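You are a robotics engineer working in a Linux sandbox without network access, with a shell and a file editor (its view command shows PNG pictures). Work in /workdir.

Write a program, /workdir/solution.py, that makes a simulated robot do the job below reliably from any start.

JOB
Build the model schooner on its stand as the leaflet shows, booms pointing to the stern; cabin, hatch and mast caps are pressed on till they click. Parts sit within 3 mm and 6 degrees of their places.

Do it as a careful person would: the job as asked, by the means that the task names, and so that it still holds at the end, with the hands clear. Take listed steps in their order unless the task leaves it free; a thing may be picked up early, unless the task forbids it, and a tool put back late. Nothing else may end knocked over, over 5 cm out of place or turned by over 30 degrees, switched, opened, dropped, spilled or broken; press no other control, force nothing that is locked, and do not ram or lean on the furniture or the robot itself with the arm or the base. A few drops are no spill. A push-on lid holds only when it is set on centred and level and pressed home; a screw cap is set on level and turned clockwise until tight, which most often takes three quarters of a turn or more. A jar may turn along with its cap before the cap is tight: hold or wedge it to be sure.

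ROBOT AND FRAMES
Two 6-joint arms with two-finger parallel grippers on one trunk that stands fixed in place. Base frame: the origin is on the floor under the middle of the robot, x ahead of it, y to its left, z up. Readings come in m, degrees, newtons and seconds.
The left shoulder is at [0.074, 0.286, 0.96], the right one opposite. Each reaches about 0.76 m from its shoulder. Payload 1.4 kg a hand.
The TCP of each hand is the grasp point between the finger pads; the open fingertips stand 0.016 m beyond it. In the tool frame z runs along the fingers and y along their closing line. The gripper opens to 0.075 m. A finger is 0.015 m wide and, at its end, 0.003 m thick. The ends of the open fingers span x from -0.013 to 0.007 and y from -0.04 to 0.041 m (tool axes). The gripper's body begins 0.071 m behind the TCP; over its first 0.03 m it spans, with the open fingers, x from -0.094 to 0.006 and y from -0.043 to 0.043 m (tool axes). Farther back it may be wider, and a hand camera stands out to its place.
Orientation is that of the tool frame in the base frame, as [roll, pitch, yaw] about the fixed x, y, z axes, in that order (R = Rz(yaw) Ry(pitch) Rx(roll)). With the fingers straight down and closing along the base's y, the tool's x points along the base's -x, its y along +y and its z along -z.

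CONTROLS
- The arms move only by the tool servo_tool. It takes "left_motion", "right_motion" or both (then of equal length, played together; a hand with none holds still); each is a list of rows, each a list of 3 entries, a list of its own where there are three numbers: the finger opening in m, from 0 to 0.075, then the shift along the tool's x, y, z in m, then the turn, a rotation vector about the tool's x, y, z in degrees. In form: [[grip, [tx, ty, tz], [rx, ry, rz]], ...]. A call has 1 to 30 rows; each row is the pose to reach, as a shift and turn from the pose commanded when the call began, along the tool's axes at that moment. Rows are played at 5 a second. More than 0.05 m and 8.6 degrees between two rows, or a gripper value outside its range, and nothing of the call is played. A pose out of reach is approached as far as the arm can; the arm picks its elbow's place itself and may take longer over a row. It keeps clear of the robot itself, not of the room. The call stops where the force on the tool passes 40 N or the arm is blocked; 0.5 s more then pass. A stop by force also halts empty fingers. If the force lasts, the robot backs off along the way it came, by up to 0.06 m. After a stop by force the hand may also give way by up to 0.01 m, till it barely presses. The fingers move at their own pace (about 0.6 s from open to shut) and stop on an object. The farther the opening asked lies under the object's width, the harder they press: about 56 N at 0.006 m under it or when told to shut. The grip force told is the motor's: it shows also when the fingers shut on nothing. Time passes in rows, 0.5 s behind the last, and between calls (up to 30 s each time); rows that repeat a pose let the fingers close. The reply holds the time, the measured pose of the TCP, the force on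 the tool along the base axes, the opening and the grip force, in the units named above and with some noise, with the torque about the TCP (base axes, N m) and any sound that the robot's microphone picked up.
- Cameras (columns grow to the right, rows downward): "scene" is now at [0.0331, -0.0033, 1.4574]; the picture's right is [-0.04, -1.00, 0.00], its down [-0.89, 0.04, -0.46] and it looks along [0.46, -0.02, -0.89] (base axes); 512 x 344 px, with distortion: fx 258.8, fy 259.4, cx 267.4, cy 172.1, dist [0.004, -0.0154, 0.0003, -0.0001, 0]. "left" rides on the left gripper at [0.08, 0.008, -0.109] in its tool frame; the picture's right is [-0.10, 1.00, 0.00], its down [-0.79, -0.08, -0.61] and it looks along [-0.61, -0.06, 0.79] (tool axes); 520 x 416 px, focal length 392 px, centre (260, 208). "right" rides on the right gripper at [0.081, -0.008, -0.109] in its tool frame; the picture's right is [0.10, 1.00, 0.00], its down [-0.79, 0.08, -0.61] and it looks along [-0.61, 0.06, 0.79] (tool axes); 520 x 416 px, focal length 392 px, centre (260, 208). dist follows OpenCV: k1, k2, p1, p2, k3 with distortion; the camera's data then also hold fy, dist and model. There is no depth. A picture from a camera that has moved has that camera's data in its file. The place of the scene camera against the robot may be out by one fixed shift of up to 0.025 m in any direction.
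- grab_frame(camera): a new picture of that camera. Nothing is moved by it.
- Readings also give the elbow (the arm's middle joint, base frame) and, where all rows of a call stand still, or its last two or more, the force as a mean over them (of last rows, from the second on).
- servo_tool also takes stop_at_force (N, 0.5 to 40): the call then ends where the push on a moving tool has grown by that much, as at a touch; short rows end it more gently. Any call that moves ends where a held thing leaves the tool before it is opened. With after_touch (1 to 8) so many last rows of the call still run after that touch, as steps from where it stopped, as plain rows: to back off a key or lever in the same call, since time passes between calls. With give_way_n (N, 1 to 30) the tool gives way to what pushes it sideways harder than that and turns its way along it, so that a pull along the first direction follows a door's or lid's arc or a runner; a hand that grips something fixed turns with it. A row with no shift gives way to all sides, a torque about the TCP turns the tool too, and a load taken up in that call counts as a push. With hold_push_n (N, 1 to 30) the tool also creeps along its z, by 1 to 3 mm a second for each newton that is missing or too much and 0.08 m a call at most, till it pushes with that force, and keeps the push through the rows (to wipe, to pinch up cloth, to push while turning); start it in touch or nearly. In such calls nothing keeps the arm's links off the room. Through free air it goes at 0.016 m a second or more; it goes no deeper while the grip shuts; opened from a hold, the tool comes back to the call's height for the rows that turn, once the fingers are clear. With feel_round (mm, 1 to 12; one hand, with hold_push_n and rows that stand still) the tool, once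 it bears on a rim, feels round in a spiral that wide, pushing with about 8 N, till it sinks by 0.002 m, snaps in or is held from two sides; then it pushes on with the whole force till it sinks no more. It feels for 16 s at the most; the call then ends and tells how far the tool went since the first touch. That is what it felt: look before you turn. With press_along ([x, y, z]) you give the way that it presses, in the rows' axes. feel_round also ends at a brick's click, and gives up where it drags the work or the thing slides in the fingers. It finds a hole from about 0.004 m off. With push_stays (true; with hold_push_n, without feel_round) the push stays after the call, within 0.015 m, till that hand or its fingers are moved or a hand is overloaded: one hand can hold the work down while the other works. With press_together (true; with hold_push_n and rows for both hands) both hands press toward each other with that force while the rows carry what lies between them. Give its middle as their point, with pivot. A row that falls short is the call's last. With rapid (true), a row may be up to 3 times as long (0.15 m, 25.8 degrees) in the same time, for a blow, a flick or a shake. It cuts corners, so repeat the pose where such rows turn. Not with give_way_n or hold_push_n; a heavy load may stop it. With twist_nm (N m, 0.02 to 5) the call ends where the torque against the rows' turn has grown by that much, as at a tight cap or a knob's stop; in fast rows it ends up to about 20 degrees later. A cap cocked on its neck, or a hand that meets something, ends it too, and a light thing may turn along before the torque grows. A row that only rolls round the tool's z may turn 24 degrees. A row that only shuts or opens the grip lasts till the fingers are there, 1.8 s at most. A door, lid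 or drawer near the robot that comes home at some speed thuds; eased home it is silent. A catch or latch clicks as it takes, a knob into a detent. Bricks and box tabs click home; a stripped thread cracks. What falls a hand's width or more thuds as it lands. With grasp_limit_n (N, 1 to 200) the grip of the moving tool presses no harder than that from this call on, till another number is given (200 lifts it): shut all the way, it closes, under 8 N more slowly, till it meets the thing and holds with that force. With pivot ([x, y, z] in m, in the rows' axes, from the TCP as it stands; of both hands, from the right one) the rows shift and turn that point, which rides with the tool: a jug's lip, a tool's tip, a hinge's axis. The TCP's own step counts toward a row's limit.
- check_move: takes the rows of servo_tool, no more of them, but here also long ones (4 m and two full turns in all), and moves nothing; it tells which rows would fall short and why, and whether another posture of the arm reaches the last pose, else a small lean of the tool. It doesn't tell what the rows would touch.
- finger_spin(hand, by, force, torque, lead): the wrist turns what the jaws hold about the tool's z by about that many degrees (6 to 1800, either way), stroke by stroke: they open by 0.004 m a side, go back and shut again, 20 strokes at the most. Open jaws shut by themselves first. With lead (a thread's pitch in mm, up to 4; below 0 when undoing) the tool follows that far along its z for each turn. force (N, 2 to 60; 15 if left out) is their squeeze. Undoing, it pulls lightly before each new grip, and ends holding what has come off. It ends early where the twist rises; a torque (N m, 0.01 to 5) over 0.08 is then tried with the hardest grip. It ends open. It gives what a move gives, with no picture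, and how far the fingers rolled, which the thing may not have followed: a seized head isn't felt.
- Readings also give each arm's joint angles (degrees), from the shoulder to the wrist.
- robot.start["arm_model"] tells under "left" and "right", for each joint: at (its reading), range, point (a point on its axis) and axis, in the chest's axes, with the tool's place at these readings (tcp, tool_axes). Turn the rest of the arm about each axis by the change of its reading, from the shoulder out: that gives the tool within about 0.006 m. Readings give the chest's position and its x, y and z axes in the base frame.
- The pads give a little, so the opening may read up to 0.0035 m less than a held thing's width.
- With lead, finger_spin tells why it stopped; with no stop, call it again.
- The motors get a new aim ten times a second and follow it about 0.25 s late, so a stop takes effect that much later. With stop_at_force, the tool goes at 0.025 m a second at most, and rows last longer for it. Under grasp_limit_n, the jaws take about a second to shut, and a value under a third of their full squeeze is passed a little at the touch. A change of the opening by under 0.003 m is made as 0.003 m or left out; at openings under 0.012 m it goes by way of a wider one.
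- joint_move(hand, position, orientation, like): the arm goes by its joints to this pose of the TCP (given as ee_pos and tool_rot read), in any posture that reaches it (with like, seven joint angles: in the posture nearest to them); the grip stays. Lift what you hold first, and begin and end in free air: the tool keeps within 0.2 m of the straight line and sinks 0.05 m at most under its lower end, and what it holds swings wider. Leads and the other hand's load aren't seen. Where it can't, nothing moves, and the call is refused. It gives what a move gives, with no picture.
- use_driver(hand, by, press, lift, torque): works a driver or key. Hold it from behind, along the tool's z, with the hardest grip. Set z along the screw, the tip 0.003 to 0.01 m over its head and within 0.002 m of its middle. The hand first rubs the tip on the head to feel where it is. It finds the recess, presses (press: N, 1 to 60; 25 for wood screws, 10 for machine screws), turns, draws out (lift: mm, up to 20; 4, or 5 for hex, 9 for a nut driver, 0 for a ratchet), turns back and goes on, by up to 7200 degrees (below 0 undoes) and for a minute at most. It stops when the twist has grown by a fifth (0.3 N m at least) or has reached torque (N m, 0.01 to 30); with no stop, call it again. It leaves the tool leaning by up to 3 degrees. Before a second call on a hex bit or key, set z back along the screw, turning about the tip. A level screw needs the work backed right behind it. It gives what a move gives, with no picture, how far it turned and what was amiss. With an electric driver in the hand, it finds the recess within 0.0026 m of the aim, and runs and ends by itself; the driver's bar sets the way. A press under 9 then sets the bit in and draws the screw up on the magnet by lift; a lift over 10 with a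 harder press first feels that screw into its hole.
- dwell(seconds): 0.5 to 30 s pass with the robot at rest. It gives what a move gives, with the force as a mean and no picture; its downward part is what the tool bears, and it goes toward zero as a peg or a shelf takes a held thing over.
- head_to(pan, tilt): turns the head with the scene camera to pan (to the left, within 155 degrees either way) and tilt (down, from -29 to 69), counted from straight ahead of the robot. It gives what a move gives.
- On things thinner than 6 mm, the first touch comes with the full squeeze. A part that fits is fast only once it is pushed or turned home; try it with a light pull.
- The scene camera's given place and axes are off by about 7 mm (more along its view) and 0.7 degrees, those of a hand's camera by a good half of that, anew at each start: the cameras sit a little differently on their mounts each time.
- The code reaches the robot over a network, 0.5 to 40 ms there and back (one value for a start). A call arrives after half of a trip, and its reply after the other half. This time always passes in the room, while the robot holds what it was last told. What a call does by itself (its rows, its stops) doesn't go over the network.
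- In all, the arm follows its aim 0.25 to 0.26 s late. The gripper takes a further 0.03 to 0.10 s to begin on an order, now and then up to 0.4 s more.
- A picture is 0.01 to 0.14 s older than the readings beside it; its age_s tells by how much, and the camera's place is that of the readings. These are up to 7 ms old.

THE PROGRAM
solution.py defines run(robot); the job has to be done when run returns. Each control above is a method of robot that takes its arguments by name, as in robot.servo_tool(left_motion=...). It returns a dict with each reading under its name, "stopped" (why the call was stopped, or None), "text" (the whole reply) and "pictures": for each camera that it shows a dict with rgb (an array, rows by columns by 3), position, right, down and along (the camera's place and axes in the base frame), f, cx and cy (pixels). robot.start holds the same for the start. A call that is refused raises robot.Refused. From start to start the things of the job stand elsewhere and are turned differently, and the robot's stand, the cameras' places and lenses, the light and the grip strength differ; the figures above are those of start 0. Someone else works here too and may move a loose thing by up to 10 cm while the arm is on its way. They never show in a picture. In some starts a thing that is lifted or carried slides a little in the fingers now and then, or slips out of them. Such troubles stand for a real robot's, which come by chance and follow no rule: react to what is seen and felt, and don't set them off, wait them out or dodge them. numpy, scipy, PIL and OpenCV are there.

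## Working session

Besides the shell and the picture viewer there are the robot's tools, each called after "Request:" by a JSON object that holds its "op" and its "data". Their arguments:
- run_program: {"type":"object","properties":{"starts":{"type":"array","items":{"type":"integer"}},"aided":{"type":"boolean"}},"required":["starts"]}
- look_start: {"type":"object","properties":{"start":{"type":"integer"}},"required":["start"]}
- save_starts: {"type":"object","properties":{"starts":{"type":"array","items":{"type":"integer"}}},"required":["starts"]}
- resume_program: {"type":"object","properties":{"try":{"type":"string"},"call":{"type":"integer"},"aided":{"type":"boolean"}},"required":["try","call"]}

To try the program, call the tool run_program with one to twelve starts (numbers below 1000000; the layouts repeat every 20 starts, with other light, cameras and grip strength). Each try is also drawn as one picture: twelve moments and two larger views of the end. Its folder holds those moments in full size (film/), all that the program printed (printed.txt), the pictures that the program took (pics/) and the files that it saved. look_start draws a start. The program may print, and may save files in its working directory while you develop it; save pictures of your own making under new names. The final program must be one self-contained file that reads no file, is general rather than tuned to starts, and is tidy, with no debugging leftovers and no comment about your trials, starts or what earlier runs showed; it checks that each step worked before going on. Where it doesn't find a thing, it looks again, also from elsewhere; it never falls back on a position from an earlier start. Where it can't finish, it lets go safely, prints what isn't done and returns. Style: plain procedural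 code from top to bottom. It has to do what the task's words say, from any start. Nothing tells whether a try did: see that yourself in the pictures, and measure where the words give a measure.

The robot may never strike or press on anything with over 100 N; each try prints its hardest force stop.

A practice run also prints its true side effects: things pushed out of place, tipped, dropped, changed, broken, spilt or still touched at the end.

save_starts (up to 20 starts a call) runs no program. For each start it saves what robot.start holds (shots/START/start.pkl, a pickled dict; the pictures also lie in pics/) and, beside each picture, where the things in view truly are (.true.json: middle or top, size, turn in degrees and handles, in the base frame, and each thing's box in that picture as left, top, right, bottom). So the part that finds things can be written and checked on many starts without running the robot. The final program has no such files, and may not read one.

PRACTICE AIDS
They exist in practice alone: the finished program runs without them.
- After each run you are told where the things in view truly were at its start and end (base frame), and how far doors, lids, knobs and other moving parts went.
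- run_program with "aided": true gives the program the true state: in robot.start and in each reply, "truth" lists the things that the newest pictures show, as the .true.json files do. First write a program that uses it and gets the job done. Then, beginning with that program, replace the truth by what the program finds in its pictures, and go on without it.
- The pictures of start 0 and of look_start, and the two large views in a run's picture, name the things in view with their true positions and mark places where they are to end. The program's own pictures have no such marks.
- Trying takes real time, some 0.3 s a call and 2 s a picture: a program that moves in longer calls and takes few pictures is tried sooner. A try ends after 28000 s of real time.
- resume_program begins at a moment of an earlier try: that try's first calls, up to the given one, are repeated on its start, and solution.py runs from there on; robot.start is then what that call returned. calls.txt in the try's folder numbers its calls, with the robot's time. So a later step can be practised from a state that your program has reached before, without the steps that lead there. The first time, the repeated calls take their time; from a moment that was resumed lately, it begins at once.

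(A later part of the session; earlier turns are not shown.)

```bash
cd /workdir; pkill xargs; pkill -f fake.py; cat src/c_arm.py src/f_motion.py
```

```text
# ---------------------------------------------------------------- the arms

HANDS = ("left", "right")
SIDE = {"left": 1, "right": -1}
OTHER = {"left": "right", "right": "left"}
SHOULDERS = {hand: frame((0.06, 0.3 * SIDE[hand], 0.96)) for hand in HANDS}
UPPER_ARM, FOREARM, WRIST = 0.264, (0.245, 0, 0.06), 0.074
JOINTS = [((0, 0, 0), Z), ((0.02, 0, 0), Y), ((0, 0, UPPER_ARM), Y), (FOREARM, Y), ((WRIST, 0, 0), Z), ((0, 0, 0), X)]
FLANGE = frame((0.1664, 0, -0.044), turn(Y * 90 * DEG))
LOWEST, HIGHEST = np.array([[-100, -70, -62, -84, -84, -114], [100, 110, 80, 84, 84, 114]]) * DEG
LEVERS = np.array([0.55, 0.55, 0.45, 0.27, 0.2, 0.12])
MASSES = [(1, 1.47, (0, 0, 0.132)), (2, 0.98, (0.122, 0, 0.03)), (3, 0.87, (0.066, 0, 0)), (5, 0.8, (0.075, 0, -0.012))]
STIFFNESS = np.array([80, 80, 80, 10, 10, 10])  # newton metres per radian
FRICTION = np.array([[0.16, 0.17, 0.08, 0.12, 0.34, 0.18],  # how far a joint trails its aim, in degrees
                     [0, 0.048, 0.035, 0.1, 0.1, 0]]) * DEG  # and how much more for each newton metre that it bears
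PARKED = np.array([0, -25, 5, 35, 0, 0]) * DEG
DOWN = turn(Y * np.pi)
OPEN = 0.075


def camera_mount(hand):
    along = unit((-0.61, -0.0598 * SIDE[hand], 0.79))
    right = unit(np.cross(np.cross(along, (-0.0975 * SIDE[hand], 0.9952, 0)), along))
    return frame((0.08, 0.008 * SIDE[hand], -0.109), np.array([right, np.cross(along, right), along]).T)


def link_poses(base, q):
    """The poses of the six links and of the tool."""
    poses = [base]
    for (offset, axis), angle in zip(JOINTS, q):
        poses.append(poses[-1] @ frame(offset, turn(axis * angle)))
    return [*poses[1:], poses[-1] @ FLANGE]


def joints_for(base, tool):
    """The joint angles for a pose of the tool, or for many; beyond its reach the arm is stretched toward it."""
    x, y, z, _ = np.moveaxis(inverse(base) @ tool @ inverse(FLANGE), (-2, -1), (0, 1))
    yaw = np.arctan2(y[3], x[3])
    ahead, aside = np.cos(yaw) * x + np.sin(yaw) * y, np.cos(yaw) * y - np.sin(yaw) * x
    pitch = np.arctan2(-z[0], ahead[0])
    out, up = ahead[3] - JOINTS[1][0][0] - WRIST * np.cos(pitch), z[3] + WRIST * np.sin(pitch)
    length = math.hypot(*FOREARM)
    bend = np.arccos(np.clip((out ** 2 + up ** 2 - UPPER_ARM ** 2 - length ** 2) / (2 * UPPER_ARM * length), -1, 1))
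    shoulder = np.arctan2(out, up) - np.arctan2(length * np.sin(bend), UPPER_ARM + length * np.cos(bend))
    elbow = bend - math.atan2(FOREARM[0], FOREARM[2])
    return np.stack([yaw, shoulder, elbow, wrap(pitch - shoulder - elbow),
                     np.arctan2(aside[0], np.hypot(aside[1], aside[2])), np.arctan2(-aside[2], aside[1])], -1)


def joint_effects(q):
    """How each joint nudges the tool, and the weight that each joint bears."""
    poses = link_poses(np.eye(4), q)
    axes = np.array([pose[:3, :3] @ axis for pose, (_, axis) in zip(poses, JOINTS)])
    points = np.array([pose[:3, 3] for pose in poses[:6]])
    torques = sum((np.arange(6) <= link) * (np.cross(carry(poses[link], centre) - points, -9.81 * mass * Z) * axes).sum(1)
                  for link, mass, centre in MASSES)
    return np.vstack([np.cross(axes, poses[6][:3, 3] - points).T, axes.T]), torques


def finger_bodies(side, opening=0.0):
    levels = [(16, -5, 0, 0, 2.7), (-11, -32, 0, 1.2, 7.6), (-47, -70, 3, 6, 22.6), (-64, -94, 4, 6, 25)]
    sections = [np.array([(7, front, z), (7, outer, z), (heel, back, z), (heel, outer, z)]) + Y * opening / 2
                for z, heel, front, back, outer in levels]
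    return [(np.vstack(pair) * (1, side, 1), "black") for pair in zip(sections, sections[1:])]


def block(xs, ys, zs, step=15):
    return make_shape([(box(xs, ys, zs), "black")], step=step)


FINGERS = {side: make_shape(finger_bodies(side), step=5) for side in (1, -1)}
OPEN_FINGERS = make_shape(finger_bodies(1, OPEN / MM) + finger_bodies(-1, OPEN / MM), creases=False)
OPEN_FINGERS.shares *= OPEN_FINGERS.points[:, 2] > -44 * MM
PALM = block((-94, 9), (-45, 45), (-100, -62))
MOTOR = block((-82, -6), (-38, 38), (-200, -100))
CAMERA_STALK = {hand: block((0, 101), (8 * SIDE[hand] - 15, 8 * SIDE[hand] + 15), (-138, -99)) for hand in HANDS}
LINKS = {1: block((-35, 35), (-45, 45), (0, 300), 30), 2: block((-35, 280), (-42, 42), (0, 95), 30),
         3: block((-35, 108), (-45, 45), (-38, 85), 30)}
COLUMN = block((-55, 55), (-55, 55), (-95, 60), 30)
PLATFORM = (block((-200, 168), (-424, 424), (800, 867), 12), np.eye(4))


def gripper(tool, opening):
    """The fingers and the palm of a hand, as (shape, pose) pairs."""
    return [(FINGERS[side], tool @ frame(Y * side * opening / 2)) for side in (1, -1)] + [(PALM, tool)]


# ---------------------------------------------------------------- moving

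RUN_UP = np.array([0.35, 0.6, 0.6, 0.8, 0.9, 0.8]) * DEG


def leeway(arm, q):
    """How far each joint is from its limit; the wrist also has to stay ahead of the shoulder."""
    reading, upper, lower = q - arm.errors[0], q[..., 1:2], q[..., 1:2] + q[..., 2:3]
    out = UPPER_ARM * np.sin(upper) + FOREARM[0] * np.cos(lower) + FOREARM[2] * np.sin(lower)
    return np.where(out > 0.08, np.minimum(reading - LOWEST, HIGHEST - reading), -1)


def is_cramped(arm, q, margin):
    """Whether the hand comes that near to its own upper arm or to the column under it."""
    if q[2] + q[3] < 70 * DEG:
        return False
    bodies, column = arm_bodies(arm, q, OPEN), (COLUMN, arm.parent.local @ frame(axes=turn(Z * q[0])))
    return gap(bodies[:3] + bodies[-1:], boxed([([bodies[4], column], 0)]), margin, floor=0) < margin


def reach(arm, tool):
    """The joint angles for this pose of the tool, or None."""
    q = joints_for(arm.parent.local, tool)
    return q if leeway(arm, q).min() > 0 and not is_cramped(arm, q, 0.016) else None


def joints_or_trouble(arm, tool):
    q = reach(arm, tool)
    if q is None:
        raise Trouble("out of the %s arm's reach" % arm.name)
    return q


def tool_at(arm, q):
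    return link_poses(arm.parent.local, q)[6]


def load_of(arm):
    return next((thing for thing in world.things if thing.parent is arm), None)


def other_arm(arm):
    return world.arms[OTHER[arm.name]]


def obstacles_for(arm, without=(), other_at=None):
    """All that this arm has to keep clear of, with the other arm where it is or in the given posture."""
    things = [thing for thing in world.things if not any(rides_on(thing, other) for other in (arm, *without))]
    return boxed([(placed(things), 0), (world.fixtures.values(), 0.004), (arm_bodies(other_arm(arm), other_at), 0.025)])


def boxed(groups):
    """Obstacles from groups of bodies, each group with a distance to keep on top."""
    bodies = [body for group, _ in groups for body in group]
    clouds = [carry(pose, shape.cloud) for shape, pose in bodies]
    return Record(bodies=bodies, clouds=clouds, pads=np.array([pad for group, pad in groups for _ in group]),
                  low=np.array([cloud.min(0) for cloud in clouds]), high=np.array([cloud.max(0) for cloud in clouds]))


def gap(bodies, obstacles, enough=0.05, floor=TABLE, hopeless=-3 * MM):
    """The least distance of these bodies from the table and the obstacles, up to what is enough."""
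    least = enough
    for shape, pose in bodies:
        corners = carry(pose, shape.corners)
        low, high = corners.min(0), corners.max(0)
        least = min(least, low[2] - floor)
        apart = np.maximum(obstacles.low - high, low - obstacles.high).max(1) - obstacles.pads
        for k in np.flatnonzero(apart < least):
            if least < hopeless:
                return least
            (other, other_pose), cloud, pad = obstacles.bodies[k], obstacles.clouds[k], obstacles.pads[k]
            near = cloud[(np.maximum(low - cloud, cloud - high) < max(least, 0) + pad).all(1)]
            if len(near):
                least = min(least, clearance(shape, (near - pose[:3, 3]) @ pose[:3, :3]).min() - pad)
            least = min(least, clearance(other, carry(inverse(other_pose) @ pose, shape.cloud)).min() - pad)
    return least


def moving_bodies(arm, q, opening=None):
    """The bodies of the arm and of its load at these joint angles."""
    bodies = arm_bodies(arm, q, opening)
    return bodies + [(thing.shape, bodies[2][1] @ thing.local) for thing in world.things if thing.parent is arm]


def span(one, two):
    return np.linalg.norm((one - two) * LEVERS, axis=-1)


def within_limits(arm, q):
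    return np.clip(q, LOWEST + arm.errors[0] + DEG, HIGHEST + arm.errors[0] - DEG)


def tightened(corners, is_free):
    """The way with its needless corners left out and the others drawn in."""
    rest, corners = corners[1:], corners[:1]
    while rest:
        skip = next((n for n in range(len(rest) - 1, 0, -1) if is_free(corners[-1], rest[n])), 0)
        corners, rest = corners + [rest[skip]], rest[skip + 1:]
    for share, k in itertools.product((0.6, 0.35, 0.2), range(1, len(corners) - 1)):
        before, corner, after = corners[k - 1:k + 2]
        chord = before + (after - before) * span(before, corner) / (span(before, corner) + span(corner, after))
        nearer = corner + share * (chord - corner)
        if is_free(before, nearer) and is_free(nearer, after):
            corners[k] = nearer
    return corners


def find_way(arm, goal):
    """Corner postures of a free way to the goal: two trees of postures grow from its ends till they meet."""
    obstacles, start, opening = obstacles_for(arm), arm.q, max(arm.opening, arm.width)
    limits = np.minimum(np.minimum(leeway(arm, start), leeway(arm, goal)), 0) - 1e-9
    ends = [(gap(moving_bodies(arm, end, opening), obstacles, hopeless=-1) - 2 * MM, end) for end in (start, goal)]

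    def advance(a, b, margin):
        done, last = 0.0, a
        while done < span(a, b):
            q = a + (b - a) * done / span(a, b)
            needed = min(margin, *(room + 8 * margin * span(q, end) for room, end in ends))
            spare = gap(moving_bodies(arm, q, opening), obstacles, needed + 0.04, hopeless=needed) - needed
            if spare < 0 or (leeway(arm, q) < limits).any() or (span(q, start) > 0.03 and is_cramped(arm, q, 0.012)):
                return last
            done, last = done + 0.6 * spare + 0.005, q
        return b

    def grow(tree, toward, margin):
        branch = tree[span(np.array([branch[-1] for branch in tree]), toward).argmin()]
        tip = advance(branch[-1], toward, margin)
        if tip is toward or span(tip, branch[-1]) > 0.01:
            tree.append(branch + [tip if tip is toward else 0.8 * tip + 0.2 * branch[-1]])
        return tip is toward

    for margin, rounds in ((0.022, 80), (0.013, 200), (0.005, 500)):
        trees = [[start]], [[goal]]
        for k in range(rounds):
            near, far = trees[k % 2], trees[1 - k % 2]
            if k < 11:
                aim = joints_for(arm.parent.local, shifted(tool_at(arm, near[0][0]), Z * 0.04 * ((k + 1) // 2)))
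            else:
                tip = near[world.random.integers(len(near))][-1]
                aim = tip + world.random.uniform() * (PARKED - tip) * (0, 1, 1, 0.5, 0.5, 0) * (k % 3 > 0)
                aim = aim + world.random.normal(size=6) * world.random.uniform(0.02, 0.16) / np.sqrt(LEVERS)
            count = len(near)
            if k:
                grow(near, within_limits(arm, aim), margin)
            if (len(near) > count or not k) and grow(far, near[-1][-1], margin):
                if margin < 0.01: log("  hard way", margin, k)  #D
                return tightened(trees[0][-1] + trees[1][-1][-2::-1], lambda a, b: advance(a, b, margin) is b)
    log("no way", [round(room * 1000) for room, _ in ends], start / DEG, goal / DEG)  #D
    raise Trouble("no free way for the %s arm" % arm.name)


def note_loss(thing):
    """A held thing has left the fingers: it has slid home if it was on a pin or in a hole, else it has to be found again."""
    if thing.socket:
        settle(thing, thing.socket)
        thing.misses = 2
    else:
        forget(thing)


def send(arm, aims):
    """Plays these poses, given as the robot reads them, as rows."""
    for first in range(0, len(aims), 30):
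        rows = [inverse(arm.command) @ aim for aim in aims[first:first + 30]]
        rows = [[arm.opening, row[:3, 3].tolist(), (turn_of(row[:3, :3]) / DEG).tolist()] for row in rows]
        reply = note_reply(world.robot.servo_tool(**{arm.name + "_motion": rows}))
        arm.command = aims[first:first + 30][-1]
        world.clicks += any(sound in str(reply.get("heard")) for sound in ("click", "snap"))
        if reply.get("heard"): log("  heard", reply["heard"])  #D
        if "out of reach" in reply["text"]:
            log("  short row", arm.q / DEG)  #D
            arm.synced = False
        if reply["stopped"]:
            for each in world.arms.values():
                each.command, each.synced = read_tool(reply, each.name), False
            for load in filter(None, map(load_of, world.arms.values())) if "left the tool" in reply["stopped"] else ():
                note_loss(load)
            raise Trouble("the %s arm was stopped: %s" % (arm.name, reply["stopped"]))


def aim_for(arm, q, push):
    """What to ask of the joints so that they rest at q: ahead of it by their friction, by the load and by a push of the tool."""
    effects, torques = joint_effects(q)
    load, point = load_of(arm), Z * 0.016
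    if load:
        point, push = carry(load.local, load.shape.centre), push + Z * sum(solid.weight for solid in load.shape.solids)
    extra = effects.T @ np.concatenate([push, np.cross(tool_at(arm, q)[:3, :3] @ point, push)])
    lead = np.where(arm.forward, 1, -1) * (FRICTION[0] + FRICTION[1] * abs(torques)) + arm.trim
    lead += extra * (1 / STIFFNESS + np.maximum(arm.errors[1], 0) * (norm(push) > 4))
    return np.clip(q - (arm.errors * error_terms(arm, q)).sum(0) + lead, LOWEST, HIGHEST)


def play(arm, path, pushes=(0, 0, 0)):
    """Follows a path of true joint angles, with a push for all of it or for each posture."""
    aims, last, asked = [], arm.q, joints_for(SHOULDERS[arm.name], arm.command)
    for q, push in zip(path, np.broadcast_to(pushes, (len(path), 3))):
        back = np.where(arm.forward, last - q, q - last) * LEVERS
        arm.forward, last = arm.forward ^ (back > 0.45 * MM), np.where((back < 0) | (back > 0.45 * MM), q, last)
        aim = aim_for(arm, q, push)
        step = joint_effects(aim)[0] @ (aim - asked)
        count = math.ceil(max(norm(step[:3]) / 0.042, norm(step[3:]) / (7.2 * DEG), 1))
        aims += [link_poses(SHOULDERS[arm.name], each)[6] for each in np.linspace(asked, aim, count + 1)[1:]]
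        asked = aim
    send(arm, aims)


def note_trim(arm, q):
    """Learns from where a slow move through free air has ended how the aim has to be trimmed."""
    arm.trim = np.clip(arm.trim + (q - arm.q) / (1.4 + 0.6 * arm.trims), -3 * DEG, 3 * DEG)
    arm.trims = min(arm.trims + 1, 3)


def sync(arm):
    """Makes the robot's commanded pose known again, by a move of the joints to where the arm is."""
    aim = link_poses(SHOULDERS[arm.name], aim_for(arm, arm.q, np.zeros(3)))[6]
    angles = Rotation.from_matrix(aim[:3, :3]).as_euler("xyz", degrees=True)
    try:
        note_reply(world.robot.joint_move(hand=arm.name, position=aim[:3, 3].tolist(), orientation=angles.tolist()))
        arm.command, arm.synced = aim, True
    except world.robot.Refused:
        log("  sync refused")  #D
        arm.synced = False


def travel(arm, goal):
    """Goes to a posture by a free way; the other arm is parked if it is in the way."""
    other = boxed([(arm_bodies(other_arm(arm)), 0.025)])
    if goal is not PARKED and not load_of(other_arm(arm)):
        if min(gap(moving_bodies(arm, q), other, floor=0) for q in np.linspace(goal, arm.q, 5)[:-1]) < 0.02:
            park(other_arm(arm))
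    arm.trim, arm.trims = np.zeros(6), 0
    if not arm.synced:
        sync(arm)
    corners, path = find_way(arm, goal), []
    for a, b in zip(corners, corners[1:]):
        tools = [tool_at(arm, q) for q in np.linspace(a, b, 6)]
        steps = [step_between(one, two) for one, two in zip(tools, tools[1:])]
        count = math.ceil(5 * max(max(norm(step[:3]) / 0.035, norm(step[3:]) / (6 * DEG)) for step in steps) + 1e-6)
        path += [*np.linspace(a, b, count + 1)[1:], b]
    play(arm, path)
    if span(arm.q, goal) > 0.012:
        play(arm, [goal] * 3)
    if span(arm.q, goal) > 0.03:
        arm.synced = False
        raise Trouble("the %s arm didn't get where it was sent" % arm.name)


def park(arm):
    if abs(arm.q - PARKED).max() > 5 * DEG:
        travel(arm, PARKED)


def glide(arm, goal, pace=0.01, push=(0, 0, 0)):
    """Moves the tool straight to the goal, by that far a row. Returns the joint angles that it should end with."""
    start = pose_of(arm)
    step = step_between(start, goal)
    count = math.ceil(max(norm(step[:3]) / pace, norm(step[3:]) / (4 * DEG), 1))
    path = [joints_for(arm.parent.local, nudged(start, step * min(1, k / count))) for k in range(1, count + 2)]
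    play(arm, path, push)
    return path[-1]


def run_in(arm, goal, back):
    """Comes to the goal from a little way back, so that each joint always runs in from the same side."""
    q = joints_or_trouble(arm, goal)
    run = joints_for(arm.parent.local, shifted(goal, back)) - q
    run = np.maximum(abs(run), RUN_UP) * np.where(run > -0.02 * DEG, 1, -1)
    run *= min(1, *((leeway(arm, q) + 3 * DEG) / abs(run)), 5 * DEG / abs(run).max())
    play(arm, [q + run * share for share in (0.7, 1, 1, 0.6, 0.3, 0.15, 0.06, 0, 0)])
    note_trim(arm, q)


def set_opening(arm, opening):
    arm.opening = opening
    send(arm, [arm.command] * 2)


# ---------------------------------------------------------------- choosing where to look from

def view_postures(arm, target, distance, count, tilt):
    """Postures in which the camera looks past the fingertips at the target, from about that distance."""
    mount = arm.camera.local
    for _ in range(count):
        yaw, pitch, roll, far, up, side = world.random.uniform(-1, 1, 6)
        axes = turn(Z * yaw * np.pi) @ turn(Y * (pitch + 0.3) * -tilt * DEG) @ turn(X * roll * tilt * 0.7 * DEG) @ DOWN
        sight = mount[:3, :3] @ unit((0.12 * side, -0.2 + 0.1 * up, 1))
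        q = reach(arm, frame(target - axes @ (mount[:3, 3] + sight * distance * (1 + 0.12 * far)), axes))
        if q is not None and leeway(arm, q).min() > 3 * DEG:
            yield q


def view_from(arm, q, without=()):
    """What the arm's camera would have before it in this posture."""
    blockers = placed(thing for thing in world.things if not rides_on(thing, arm) and thing not in without)
    own = moving_bodies(arm, q, OPEN)
    return Record(pose=own[2][1] @ arm.camera.local, focal=392, centre=np.array([260, 208]), size=np.array([520, 416]),
                  blockers=blockers + own[:3] + own[8:] + arm_bodies(other_arm(arm)))


def first_free(arm, postures, avoid=()):
    """The first of these postures that leaves the open hand plenty of room, or None."""
    obstacles = [obstacles_for(arm, other_at=None if load_of(other_arm(arm)) else PARKED), boxed([([PLATFORM, *avoid], 0.02)])]
    return next((q for q in postures if all(gap(moving_bodies(arm, q, OPEN), each) > 0.018 for each in obstacles)), None)


def best_view(arm, things, target, distance, earlier=(), avoid=()):
    """A free posture from which the things show well near the target, from another side than the earlier places, or None."""
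    scored = []
    for q in itertools.islice(view_postures(arm, target, distance, 2000, 65), 100):
        amounts = []
        for thing in things:
            view, pose = view_from(arm, q, [thing]), pose_of(thing)
            edges = visible_edges(thing.shape, pose, view)
            amounts.append(edges.weights @ np.exp(-np.linalg.norm(carry(pose, thing.shape.points[edges.index]) - target, axis=1) / 0.06))
        sight = view.pose[:3, 3] - target
        fresh = min([1] + [0.1 + norm(np.cross(unit(sight), unit(place - target))) for place in earlier])
        fresh *= 1 + (len(things) > 1 and in_sight(view_from(arm, q), target[None])[0])
        scored.append((np.prod(amounts) ** (1 / len(things)) * fresh / norm(sight) / (1 + 0.3 * span(q, arm.q)), len(scored), q))
    return first_free(arm, [q for score, _, q in sorted(scored, reverse=True) if score > 0], avoid)


def go_to_see(things, target, distance, earlier=(), avoid=(), arms=None):
    """Brings the camera of an empty hand to where it shows these things. Returns that arm, or None."""
    arms = arms or sorted(world.arms.values(), key=lambda arm: norm(arm.parent.local[:3, 3] - target))
    for factor, arm in itertools.product((1, 1.35, 1.8), arms):
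        posture = None if load_of(arm) else best_view(arm, things, target, distance * factor, earlier, avoid)
        if posture is not None:
            arm.opening = OPEN
            travel(arm, posture)
            return arm
    return None
```

```bash
cd /workdir; cat fake.py; cat wmap.py; cat src/b_parts.py
```

```text
"""fake.py layout.. : kinematic dry run of the whole job with the true layout"""
import sys,pickle,time,os,numpy as np
from scipy.spatial.transform import Rotation
g={};exec(compile(open('/workdir/dry_solution.py').read(),'/workdir/dry_solution.py','exec'),g);globals().update({k:v for k,v in g.items() if k!='__name__'})
class Fake:
    class Refused(Exception):pass
    def __init__(s,n):
        s.start=pickle.load(open(f'/workdir/shots/{n}/start.pkl','rb'));s.T={h:read_tool(s.start,h) for h in HANDS};s.w={h:.075 for h in HANDS};s.t=0;s.hold=0
        s.m={h:inverse(s.T[h])@make_view(s.start['pictures'][h]).pose for h in HANDS}
    def reply(s):
        s.t+=.5;r=dict(stopped=None,text='',clock=s.t,left_force=0,right_force=0)
        for h in HANDS: r.update({h+'_ee_pos':s.T[h][:3,3],h+'_tool_rot':Rotation.from_matrix(s.T[h][:3,:3]).as_euler('xyz',degrees=True),h+'_width':s.w[h]})
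        return r
    def servo_tool(s,**k):
        for h in HANDS:
            if h+'_motion' in k:
                last=np.eye(4)
                for w,t,r in k[h+'_motion']:
                    T=frame(t,turn(np.radians(r)));d=step_between(last,T);last=T;s.t+=.2
                    assert norm(d[:3])<.05 and norm(d[3:])<np.radians(8.6),d
                s.T[h]=s.T[h]@T;s.w[h]=max(w,s.hold-.001)
        return s.reply()
    def joint_move(s,hand,position,orientation): s.T[hand]=frame(position,Rotation.from_euler('xyz',orientation,degrees=True).as_matrix());return s.reply()
    def head_to(s,**k):return s.reply()
def true_pose(t):
    k=TRUE[t['name']];sh=SHAPES[k];R=turn(Z*t['yaw']*DEG);ti=t['tilt']
    if ti>3: R=R@(turn(Y*ti*DEG) if k in('cask',) or k=='bowsprit' and ti<20 else turn(-Y*ti*DEG) if k=='helm' else turn(X*ti*DEG))
    P=frame(t['centre']-R@sh.centre,R)
    if k=='bowsprit' and ti<20: P=shifted(P,Z*(TABLE-carry(P,sh.corners)[:,2].min()))
    if k in PLANKS or k=='stand': P[2,3]=TABLE
    return P
def setup(n):
    import glob
    seed,n=divmod(n,20);f=glob.glob('/workdir/runs/015_start%d/world.pkl'%(140+n))+[f for f in sorted(glob.glob('/workdir/runs/*/world.pkl')) if int(f.split('start')[-1].split('/')[0])%20==n and f.split('/')[-2]>'016']
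    world.random=np.random.default_rng(seed+1)
    if not f or n==9 and len(f)==1: setup0(n)
    else:
        W=pickle.load(open(f[-1],'rb'))
        for k,p,so in sorted(W['things'],key=lambda t:t[0]!='tray'):
            if k not in('mast','jib','small gaff'): th=add_thing(k,p,spread(1,1));th.socket=socket_at(k,p)
        stock_tray();note_walls();fill()
    if seed:
        r=np.random.default_rng(seed*100+n);S=frame(r.uniform(-.015,.015,3)*(1,1,0))
        for t in world.things:
            if t.parent is None: t.local=S@t.local
        for t in world.things:
            if t.parent is None and t.name not in('tray','leaflet') and carry(t.local,t.shape.corners)[:,2].min()<TABLE+.004 and not any(lies_on(o,t) for o in neighbours_of(t,.004)):
                for _ in range(20):
                    c=middle_of(t);P=frame(c+r.uniform(-.03,.03,3)*(1,1,0),turn(Z*r.uniform(-1,1)*(.3 if t.name in BIG else 3.1)))@frame(-c)@t.local
                    if gap([(t.shape,P)],boxed([(placed(o for o in world.things if o is not t),0)]),floor=0)>.006 and carry(P,t.shape.corners)[:,0].min()>.2: t.local=P;break
        note_walls()
def setup0(n):
    T=pickle.load(open('/workdir/v/layouts.pkl','rb'))[n]
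    m=sorted([t for t in T if t['name']=='model mast'],key=lambda t:-t['centre'][1])[0]
    add_thing('tray',frame([*m['centre'][:2],TRAY_TOP],turn(Z*(m['yaw']+90)*DEG)),spread(1,1));stock_tray()
    for t in T:
        if TRUE[t['name']] not in('mast','jib','small gaff'):
            th=add_thing(TRUE[t['name']],true_pose(t),spread(1,1))
            if th.name=='large gaff': th.socket=next((p for p in tray_stations(th.name) if norm(step_between(pose_of(p),pose_of(th))[:3])<.005),None)
    far=max(carry(p,s.corners)[:,0].max() for s,p in placed(world.things))
    add_thing('leaflet',frame((max(.68,far-.1),0,TABLE)),spread(1,1));note_walls();fill()
def fill():
    for k in SMALL+BIG:
        while is_missing(k):
            g['world'].table=np.array([[1.,0,-.6]]);world.site=frame((.42,0,TABLE),turn(-Z*1.6));th=add_thing(k,np.eye(4),spread(1,1));th.local=free_stations(th,1)[0].local;print('made up',k)
    for a in world.arms.values(): park(a)
def fake_look(arm,*slips):
    world.robot.pics+=1
    for t in world.things: t.misses=0
    return Record(pose=pose_of(arm.camera),camera=arm.camera,fits={t:Record(good=True,score=1,count=50) for t in world.things})
def fake_grasp(thing,plan): world.robot._robot.hold=plan.width;return grasp(thing,plan)
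def fake_press(arm,clicks): world.clicks+=1
def fake_let_go(thing,socket):
    if socket: arm=thing.parent;glide(arm,tool_for(thing,socket,0))
    let_go(thing,socket)
def quiet(*a):
    if VERB or not str(a[0]).startswith('  ') and a[0]!='FITTED' or a[0]=='  room': log(*a)
VERB=os.environ.get('V')
g.update(SAVE=False,look=fake_look,say=lambda *a:0,report_seat=lambda *a:0,grasp=fake_grasp,press=fake_press,let_go=fake_let_go,log=quiet,aim_for=lambda arm,q,push:np.clip(q-(arm.errors*error_terms(arm,q)).sum(0),LOWEST,HIGHEST),search=lambda *a:0,note_trim=lambda *a:0)
if __name__=='__main__':
    os.chdir('/tmp')
    for n in map(int,sys.argv[1:]):
        print('=== layout',n);g['look_round']=lambda:setup(n);g['print']=lambda *a:(print(*a,flush=True) if str(a[0]).strip(".") else 0);run(Fake(n%20))
"""top view of things (name, pose) -> image"""
import numpy as np,cv2
COL={'black':(40,40,40),'red':(40,40,220),'white':(255,255,255),'yellow':(0,220,240),'blue':(200,100,40),'green':(40,160,40),'pale wood':(150,200,230),'wood':(60,120,190),'dark wood':(40,60,110),'brass':(0,170,230),'cloth':(255,0,255)}
def wmap(g,things,label,k=480,fix=()):
    im=np.full((int(.75*k),int(1.1*k),3),170,np.uint8);px=lambda p:np.int32(np.c_[(.52-p[:,1])*k,(.88-p[:,0])*k])
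    for x in np.arange(.2,.9,.1): cv2.line(im,*map(tuple,px(np.array([[x,-1],[x,1]])).tolist()),(155,155,155))
    for y in(.3,-.3):
        for r in(.5,.6): cv2.circle(im,px(np.array([[.05,y]]))[0].tolist(),int(r*k),(130,130,130))
    B=[(g['carry'](p,s.points),s.colour,n) for n,p,*_ in things for s in g['SHAPES'][n].solids]
    for pts,c,n in sorted(B,key=lambda b:b[0][:,2].max()):
        if n=='leaflet': cv2.polylines(im,[cv2.convexHull(px(pts))],True,(255,255,255))
        else: cv2.fillConvexPoly(im,cv2.convexHull(px(pts)),COL[c])
    cv2.putText(im,label,(3,14),0,.5,(0,0,0));return im
if __name__=='__main__':
    import dev;dev.load(globals());from dev import *;from mont import mont
    mont([wmap(globals(),pickle.load(open(f,'rb'))['things'],f[5:-10]) for a in sys.argv[1:] for f in sorted(glob.glob('runs/%s*/world.pkl'%a))],'v/a.png',4)
# ---------------------------------------------------------------- the kit, in mm; x points to the bow

TABLE = 0.74
TRAY_TOP = TABLE + 24 * MM
STATIONS = np.array([0, 0.076, 0.162, 0.293, 0.48, 0.631, 0.736, 0.818, 0.893, 1])
BEAMS = np.array([0.557, 0.712, 0.849, 0.962, 1, 0.967, 0.856, 0.689, 0.459, 0.034])
STERN_PIN, MAIN_MAST, FORE_MAST = -72.0, -36.0, 40.0
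KEEL_LEVEL, PIN_TOP, COLLAR, MAST_TOP = 27, 107.2, 26.3, 128
PIN_HOLES = [(STERN_PIN, 0, 3.9, 16), (0, 0, 2.9, 16)]
MAST_HOLES = [(MAIN_MAST, 0, 3.9, 16), (FORE_MAST, 0, 3.9, 16)]
PEG_HOLES = [(-114.5, 0, 2.95, 4), (66, 12, 2.7, 16), (66, -12, 2.7, 16), (91, 0, 2.95, 4), (112, 0, 2.95, 4)]
PLANKS = {  # underside and top as (stern, length, beam), thickness, colour, holes
    "keel": ((-91, 150.6, 17.6), (-100, 179.7, 26.1), 12, "black", PIN_HOLES),
    "red plank": ((-100.5, 179.5, 26), (-111, 209.8, 42.9), 12, "red", PIN_HOLES),
    "white plank": ((-111.5, 209.9, 43.1), (-120.4, 234, 52.7), 12, "white", PIN_HOLES),
    "yellow plank": ((-119.9, 232.6, 51.5), (-127.1, 251.1, 56.2), 12, "yellow", PIN_HOLES),
    "blue plank": ((-126.8, 249.8, 55.3), (-132.3, 264.2, 58.4), 12, "blue", PIN_HOLES + MAST_HOLES),
    "deck": ((-132.3, 264.1, 58.6), (-133.8, 268, 59), 10, "pale wood", PIN_HOLES + MAST_HOLES + PEG_HOLES),
}
ROUND_PEG = (lathe([(-9, 1.7), (-8, 2.45), (0, 2.45)]), "wood")
SQUARE_PEG = (square([(-9, 1.6), (-8, 2.6), (0, 2.6)]), "wood")
TRAY_HOLES = [(0, 0, 3.9, 16), (0, -55, 3.9, 16), (0, -120, 2.95, 4), (-140, 0, 2.95, 4), (-195, -5, 2.95, 4),
              (-140, -45, 2.7, 16), (-140, -90, 2.7, 16)]
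TRAY_PINS = [(-65, -160), (-65, -70)]


def hole_marks(holes, level):
    return [ring_mark((x, y, level), radius, Z, corners) for x, y, radius, corners in holes]


def plank_shape(underside, top, thickness, colour, holes):
    outline = [(stern + t * length, side * b * beam / 2, z) for t, b in zip(STATIONS, BEAMS) for side in (-1, 1)
               for (stern, length, beam), z in ((underside, 0), (top, thickness))]
    return make_shape([(np.array(outline), colour)], hole_marks(holes, thickness), step=4)


def house_shape(length, width, height, roof, walls, top, hole, portholes=()):
    """A deckhouse whose roof stands out all round, with the hole for a pin in its underside."""
    bodies = [(box((1 - length / 2, length / 2 - 1), (0.9 - width / 2, width / 2 - 0.9), (0, height - roof)), walls),
              (box((-length / 2, length / 2), (-width / 2, width / 2), (height - roof, height)), top)]
    marks = [ring_mark((x, side * (width / 2 - 0.9), 8.5), 2.4, side * Y) for x in portholes for side in (1, -1)]
    return make_shape(bodies, marks + [ring_mark((0, 0, 0), hole, -Z)])


def cloth(corners):
    return np.array([(x, y, z) for x, z in corners for y in (-1.1, 1.1)]), "cloth"


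def gaff_shape(boom, peak, height):
    bodies = [(lathe([(0, 6.85), (77.6, 6.85)]), "cloth"), cloth([(-5, 4), (-boom, 4), (-peak, height), (-5, 72)]),
              (rod((-6, 0, 3.4), (-boom - 1, 0, 3.4), 1.3), "wood"), (rod((-6, 0, 72.4), (-peak, 0, height), 1.85), "wood")]
    return make_shape(bodies, [ring_mark((0, 0, 77.6), 4), ring_mark((0, 0, 0), 4, -Z)], step=2.5)


def helm_shape():
    spokes = [(np.cos(a), np.sin(a)) for a in np.arange(4) * 45 * DEG]
    wheel = [(rod((-7.4, -10 * a, 12 - 10 * b), (-7.4, 10 * a, 12 + 10 * b), 0.8), "brass") for a, b in spokes]
    wheel.append((lathe([(-8.4, 7.5), (-6.5, 7.5)])[:, (2, 1, 0)] + (0, 0, 12), "brass"))
    shape = make_shape([(square([(0, 5.4), (16, 5.4)]), "wood"), SQUARE_PEG, *wheel], step=1.5)
    shape.shares *= np.where(shape.owners < 2, 1, 0.3)
    return shape


SHAPES = {name: plank_shape(*sizes) for name, sizes in PLANKS.items()} | {
    "stand": make_shape([(box((-105.2, 93.4), (-41.8, 41.8), (0, 14.5)), "dark wood")]
                        + [(lathe([(14.5, 7.6), (KEEL_LEVEL, 7.6)], (x, 0)), "brass") for x in (STERN_PIN, 0)]
                        + [(lathe([(KEEL_LEVEL, r), (105.3, r), (PIN_TOP, r - 1.4)], (x, 0)), "wood")
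                           for x, r in ((STERN_PIN, 3.8), (0, 2.75))], step=3),
    "tray": make_shape([(np.vstack([box((-272, 22), (-180, 30), (-24, 0)), box((-275, 25), (-177, 27), (-24, 0))]), "pale wood")]
                       + [(lathe([(0, 3.5), (27, 3.5)], pin), "wood") for pin in TRAY_PINS], hole_marks(TRAY_HOLES, 0), step=5),
    "cabin": house_shape(37.8, 33.5, 17.8, 2.5, "white", "red", 3.7, (-8, 8)),
    "hatch": house_shape(27.5, 31.3, 12.8, 1.8, "green", "green", 2.9),
    "bowsprit": make_shape([(np.vstack([box((-11.9, 12.5), (-5.05, 5.05), (0, 9.9)), box((56,), (-2.55, 2.55), (0, 9.9))]), "white"),
                            SQUARE_PEG], step=1.5),
    "cask": make_shape([(lathe([(0, 5.7), (3.7, 6.85), (13, 6.85), (16.7, 5.7)]), "dark wood"), ROUND_PEG], step=1.5),
    "helm": helm_shape(),
    "mast": make_shape([(lathe([(0, 6.25), (COLLAR, 6.25)]), "wood"), (lathe([(-21, 2.7), (-19.5, 3.75), (0, 3.75)]), "wood"),
                        (lathe([(COLLAR, 3.75), (MAST_TOP - 1.7, 3.75), (MAST_TOP - 0.3, 2.4)]), "wood")]),
    "jib": make_shape([(square([(0, 5.4), (25, 5.4)]), "wood"), SQUARE_PEG, cloth([(-23.3, 24.9), (59, 24.9), (-29.3, 112)]),
                       (rod((-24, 0, 23.2), (59.5, 0, 23.2), 1.2), "wood")], step=2.5),
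    "small gaff": gaff_shape(58, 43, 94.8),
    "large gaff": gaff_shape(88, 65.3, 103.8),
    "cap": make_shape([(lathe([(0, 7.3), (7.1, 7.3), (11.4, 7), (14.6, 3.3)]), "brass")], [ring_mark((0, 0, 0), 3.9, -Z)], step=1.5),
}
SHAPES["leaflet"] = make_shape([(box((0, 2), (-212, 212), (1, 301)) @ turn(Y * 30.5 * DEG).T, "white")], step=10)
RESTS = {  # the ways a part lies on a flat top besides upright, as roll and pitch in degrees
    "cask": [(0, 93), (180, 0)], "cap": [(0, 90)], "helm": [(0, -90), (0, 90), (90, 16), (-90, 16)], "mast": [(0, 91.5)],
    "bowsprit": [(0, 9), (90, 3), (-90, 3), (180, 0)], "jib": [(93, 0), (-93, 0)],
    "cabin": [(86, 0), (0, 86), (180, 0)], "hatch": [(85, 0), (0, 85), (180, 0)],
    "small gaff": [(90, -4), (-90, -4)], "large gaff": [(90, -3), (-90, -3)]}
NEVER_UPRIGHT = ("helm", "bowsprit", "mast", "jib")
ROUND = ("cask", "cap", "mast")
SEATS = {  # part, what it sits on, where on that, how far it slides on or in, and the step of the leaflet
    name: (name, "stand", (0, 0, KEEL_LEVEL + 12 * k), PIN_TOP - KEEL_LEVEL - 12 * k, 2 + k) for k, name in enumerate(PLANKS)} | {
    "cabin": ("cabin", "deck", (STERN_PIN, 0, 10), 11, 8), "hatch": ("hatch", "deck", (0, 0, 10), 11, 8),
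    "helm": ("helm", "deck", (-114.5, 0, 10), 9, 9), "bowsprit": ("bowsprit", "deck", (112, 0, 10), 9, 9),
    "port cask": ("cask", "deck", (66, 12, 10), 9, 9), "starboard cask": ("cask", "deck", (66, -12, 10), 9, 9),
    "main mast": ("mast", "deck", (MAIN_MAST, 0, 10), 21, 10), "foremast": ("mast", "deck", (FORE_MAST, 0, 10), 21, 10),
    "large gaff": ("large gaff", "main mast", (0, 0, COLLAR), MAST_TOP - COLLAR, 11),
    "small gaff": ("small gaff", "foremast", (0, 0, COLLAR), MAST_TOP - COLLAR, 11), "jib": ("jib", "deck", (91, 0, 10), 9, 11),
    "main cap": ("cap", "main mast", (0, 0, MAST_TOP - 10), 10, 12), "fore cap": ("cap", "foremast", (0, 0, MAST_TOP - 10), 10, 12)}
CLICKING = ("cabin", "hatch", "cap")
BORES = {"mast": 3.9, "cask": 2.7, "helm": 2.95, "bowsprit": 2.95, "jib": 2.95}


def rests_of(name):
    return [turn(Y * pitch * DEG) @ turn(X * roll * DEG) for roll, pitch in [(0, 0)] * (name not in NEVER_UPRIGHT) + RESTS.get(name, [])]


def resting(name, axes, place):
    """The pose of a part, turned that way, whose middle is over this place on a flat top."""
    shape = SHAPES[name]
    return frame(place - (*(axes @ shape.centre)[:2], (shape.corners @ axes[2]).min()), axes)
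```

```bash
cd /workdir; export OMP_NUM_THREADS=1 OPENBLAS_NUM_THREADS=1; python wmap.py 016; for n in 4 6 9 13 15 21 22 26 0 18 8 10; do echo "=== $n"; grep -v "^Trouble\|TROUBLE" v/dry/$n.txt | cut -c1-120 | awk '{k=$2" "$3; if(k==p){c++; if(c<3)print}else{c=0;print}; p=k}' | grep -v "plank.*legs 1\|cap \|mast left\|mast right\|deck \|keel " | head -14; done
```

```text
=== 4
=== layout 4
   8 site [474.9 -33.7] -79 4.8
   8 cask right legs 1 value 4.9 width 13.7 tilt 1 to [ 464.9 -382.8  764. ]
  55 stand right legs 1 value 3.5 width 5.5 tilt 39 to [474.9 -33.7 740. ]
 182   room white plank 2.4 [] [-26. -15.   0.]
 212 white plank left legs 2 value 8.4 width 52.7 tilt 30 to [370.5 -74.8 740. ]
 427 cabin right legs 1 value 4.7 width 37.8 tilt 27 to [461.2  37.1 837. ]
 466 hatch right legs 1 value 4.7 width 27.5 tilt 16 to [475.  -33.6 837. ]
 515   room helm inf [] None
 515   room helm inf [] None
 515   room helm inf [] None
 515 SKIPPED helm
 515 bowsprit right legs 1 value 7.8 width 68.0 tilt 17 to [ 496.5 -143.5  837. ]
 560 cask right legs 1 value 3.5 width 13.7 tilt 12 to [499.4 -96.1 837. ]
=== 6
=== layout 6
made up cabin
   8 site [483.8 -11.3] -114 6.7
   8 cask right legs 1 value 4.9 width 13.7 tilt 1 to [ 395.4 -285.1  764.1]
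  45   room helm 16.0 [] [26. 15.  0.]
  75   room helm 1.9 [] None
  75   room helm 1.9 [] None
Giving up: a step has failed again and again
Not done: keel, red plank, white plank, yellow plank, blue plank, deck, cabin, hatch, helm, bowsprit, port cask, starboa
END clock 153.6999999999998 pics 18 calls 64 real 413 cpu 224 fitted 0
=== 9
=== layout 9
made up cap
   8 site [448.5   6.7] -85 5.0
  33 stand right legs 1 value 3.1 width 5.5 tilt 9 to [448.5   6.7 740. ]
 158   room white plank 2.4 [] [-52. -30.   0.]
 371 cabin right legs 1 value 5.7 width 37.8 tilt 38 to [441.8  78.4 837. ]
 414 hatch right legs 2 value 12.0 width 27.5 tilt 47 to [ 354.5 -313.   778.7]
 450 hatch right legs 1 value 5.9 width 27.5 tilt 9 to [448.6   6.8 837. ]
 495   room helm inf [] None
 495   room helm inf [] None
 495   room helm inf [] None
 495 SKIPPED helm
 495 bowsprit right legs 1 value 4.9 width 10.1 tilt 14 to [ 459.2 -104.7  837. ]
 549 cask right legs 1 value 3.8 width 13.7 tilt 42 to [466.8 -57.8 837. ]
=== 13
=== layout 13
   8 site [448.5   6.7] -85 6.5
   8   room red plank 0.4 [] None
   8   room red plank 0.5 [] None
   8   room red plank 0.4 [] None
Giving up: a step has failed again and again
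Not done: keel, red plank, white plank, yellow plank, blue plank, deck, cabin, hatch, helm, bowsprit, port cask, starboa
END clock 8.400000000000004 pics 0 calls 5 real 83 cpu 53 fitted 0
=== 15
=== layout 15
   8 site [489.8  74.2] -110 6.2
   8 stand left legs 1 value 3.1 width 5.5 tilt 29 to [489.8  74.2 740. ]
  79   room helm 15.2 [] [-30.   0.   0.]
 157   room white plank 2.8 [] [-52.  30.   0.]
 187 white plank left legs 2 value 8.7 width 52.7 tilt 23 to [289.7 146.2 740. ]
 396 cabin left legs 1 value 3.8 width 37.8 tilt 11 to [514.2 142.  837. ]
 443 hatch right legs 1 value 5.8 width 31.3 tilt 34 to [489.8  74.2 837. ]
 483   room helm 1.7 [] None
 483   room helm 1.7 [] None
 483   room helm 0.8 [] None
 483 SKIPPED helm
 483 bowsprit right legs 2 value 12.0 width 9.5 tilt 36 to [346.  101.6 749.1]
 513 bowsprit left legs 1 value 4.8 width 10.1 tilt 37 to [452.  -31.2 837. ]
=== 21
=== layout 21
   8 site [425.4  36.4] -96 4.7
   8   room blue plank 0.3 [] None
   8   room blue plank 0.4 [] None
   8   room blue plank 0.3 [] None
Giving up: a step has failed again and again
Not done: keel, red plank, white plank, yellow plank, blue plank, deck, cabin, hatch, helm, bowsprit, port cask, starboa
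END clock 8.000000000000004 pics 0 calls 5 real 67 cpu 50 fitted 0
=== 22
=== layout 22
   8 site [489.8  20.4] -106 5.2
   8 cask right legs 1 value 4.9 width 13.7 tilt 1 to [ 407.  -313.1  764. ]
  49 stand left legs 1 value 3.1 width 5.5 tilt 29 to [489.8  20.4 740. ]
 182   room white plank inf [] None
 182   room white plank inf [] None
 182   room white plank inf [] None
Giving up: a step has failed again and again
Not done: white plank, yellow plank, blue plank, deck, cabin, hatch, helm, bowsprit, port cask, starboard cask, main mas
END clock 190.29999999999814 pics 39 calls 80 real 131 cpu 93 fitted 2
=== 26
=== layout 26
made up cabin
   8 site [383.9  63.1] -106 7.3
   8   room helm 16.6 [] [ -0. -30.   0.]
  69   room helm 1.9 [] None
  69   room helm 1.9 [] None
  69   room helm 1.9 [] None
Giving up: a step has failed again and again
Not done: keel, red plank, white plank, yellow plank, blue plank, deck, cabin, hatch, helm, bowsprit, port cask, starboa
END clock 102.00000000000072 pics 9 calls 41 real 239 cpu 231 fitted 0
=== 0
=== layout 0
   8 site [444.8 -39.8] -84 3.7
   8 cask right legs 1 value 4.9 width 13.7 tilt 1 to [ 403.2 -377.9  763.9]
  47 stand right legs 1 value 3.0 width 5.5 tilt 7 to [444.8 -39.8 740. ]
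 185 white plank left legs 2 value 7.9 width 52.7 tilt 25 to [536.3 251.3 740. ]
 430   room cabin 3.9 ['small gaff'] None
 430 small gaff right legs 1 value 3.2 width 13.7 tilt 7 to [288.  116.8 740. ]
 471 cabin right legs 3 value 14.6 width 37.8 tilt 26 to [ 334.8 -392.1  781.8]
 501 cabin right legs 2 value 9.6 width 33.5 tilt 43 to [300.4 313.  757.9]
 534 cabin left legs 1 value 5.2 width 33.5 tilt 11 to [437.   31.8 837. ]
 582 hatch right legs 1 value 4.4 width 27.5 tilt 12 to [444.9 -39.7 837. ]
 624 helm left legs 3 value 14.6 width 10.8 tilt 27 to [285.6 412.3 748.4]
 653 helm left legs 2 value 9.9 width 10.8 tilt 12 to [432.3  74.1 837. ]
 700 helm left legs 1 value 4.0 width 14.0 tilt 15 to [432.3  74.1 837. ]
=== 18
=== layout 18
   8 site [422.6   4.1] -94 4.5
  30   room stand 0.1 [] None
  30   room stand 0.1 [] None
  30   room stand 0.1 [] None
  30 stand right legs 1 value 4.0 width 5.5 tilt 39 to [ 555.8 -113.7  740. ]
  57 stand right legs 1 value 3.6 width 5.5 tilt 27 to [422.6   4.1 740. ]
  90 cabin right legs 1 value 3.4 width 37.8 tilt 1 to [ 536.8 -144.8  740. ]
 215   room white plank 2.9 [] [-60.   0.   0.]
 244   room white plank 0.9 [] None
 244 white plank left legs 2 value 14.0 width 52.7 tilt 44 to [319.6 -46.4 740. ]
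 464 cabin right legs 1 value 4.2 width 33.5 tilt 24 to [427.1  76.  837. ]
 511 hatch right legs 1 value 6.1 width 31.3 tilt 29 to [422.7   4.2 837. ]
 552   room helm 5.6 ['mast'] None
=== 8
=== layout 8
   8 site [477.4 107.7] -71 8.5
  37 stand left legs 1 value 3.3 width 5.5 tilt 39 to [477.4 107.7 740. ]
 114 bowsprit left legs 1 value 8.5 width 9.9 tilt 10 to [268.3 175.7 745.7]
 145   room helm 16.0 [] [-26.  15.   0.]
 440 cabin left legs 1 value 3.8 width 33.5 tilt 14 to [454.4 175.9 837. ]
 480 hatch left legs 1 value 5.5 width 31.3 tilt 30 to [477.5 107.7 837. ]
 523   room helm 16.0 [] [30.  0.  0.]
 553   room helm 1.7 [] None
 553   room helm 1.7 [] None
 577 SKIPPED helm
 577   room bowsprit 1.6 [] None
 577 bowsprit left legs 1 value 8.1 width 9.9 tilt 4 to [449.8 380.4 745.7]
 608   room bowsprit 2.1 [] None
=== 10
=== layout 10
   8 site [485.3 -23.9] -71 5.7
   8 stand right legs 1 value 3.1 width 5.5 tilt 27 to [485.3 -23.9 740. ]
 152   room white plank 2.1 [] [-26. -15.   0.]
 186 white plank left legs 2 value 7.6 width 52.7 tilt 9 to [292.9 -26.1 740. ]
 389 cabin right legs 1 value 4.9 width 33.5 tilt 30 to [461.4  44.1 837. ]
 433 hatch right legs 1 value 4.7 width 27.5 tilt 18 to [485.4 -23.8 837. ]
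 482   room helm inf [] None
 482   room helm inf [] None
 482   room helm inf [] None
 482 SKIPPED helm
 482   room bowsprit 1.5 [] None
 482 bowsprit right legs 1 value 8.3 width 9.9 tilt 5 to [ 336.1 -203.3  745.7]
 509   room bowsprit 1.6 [] None
```

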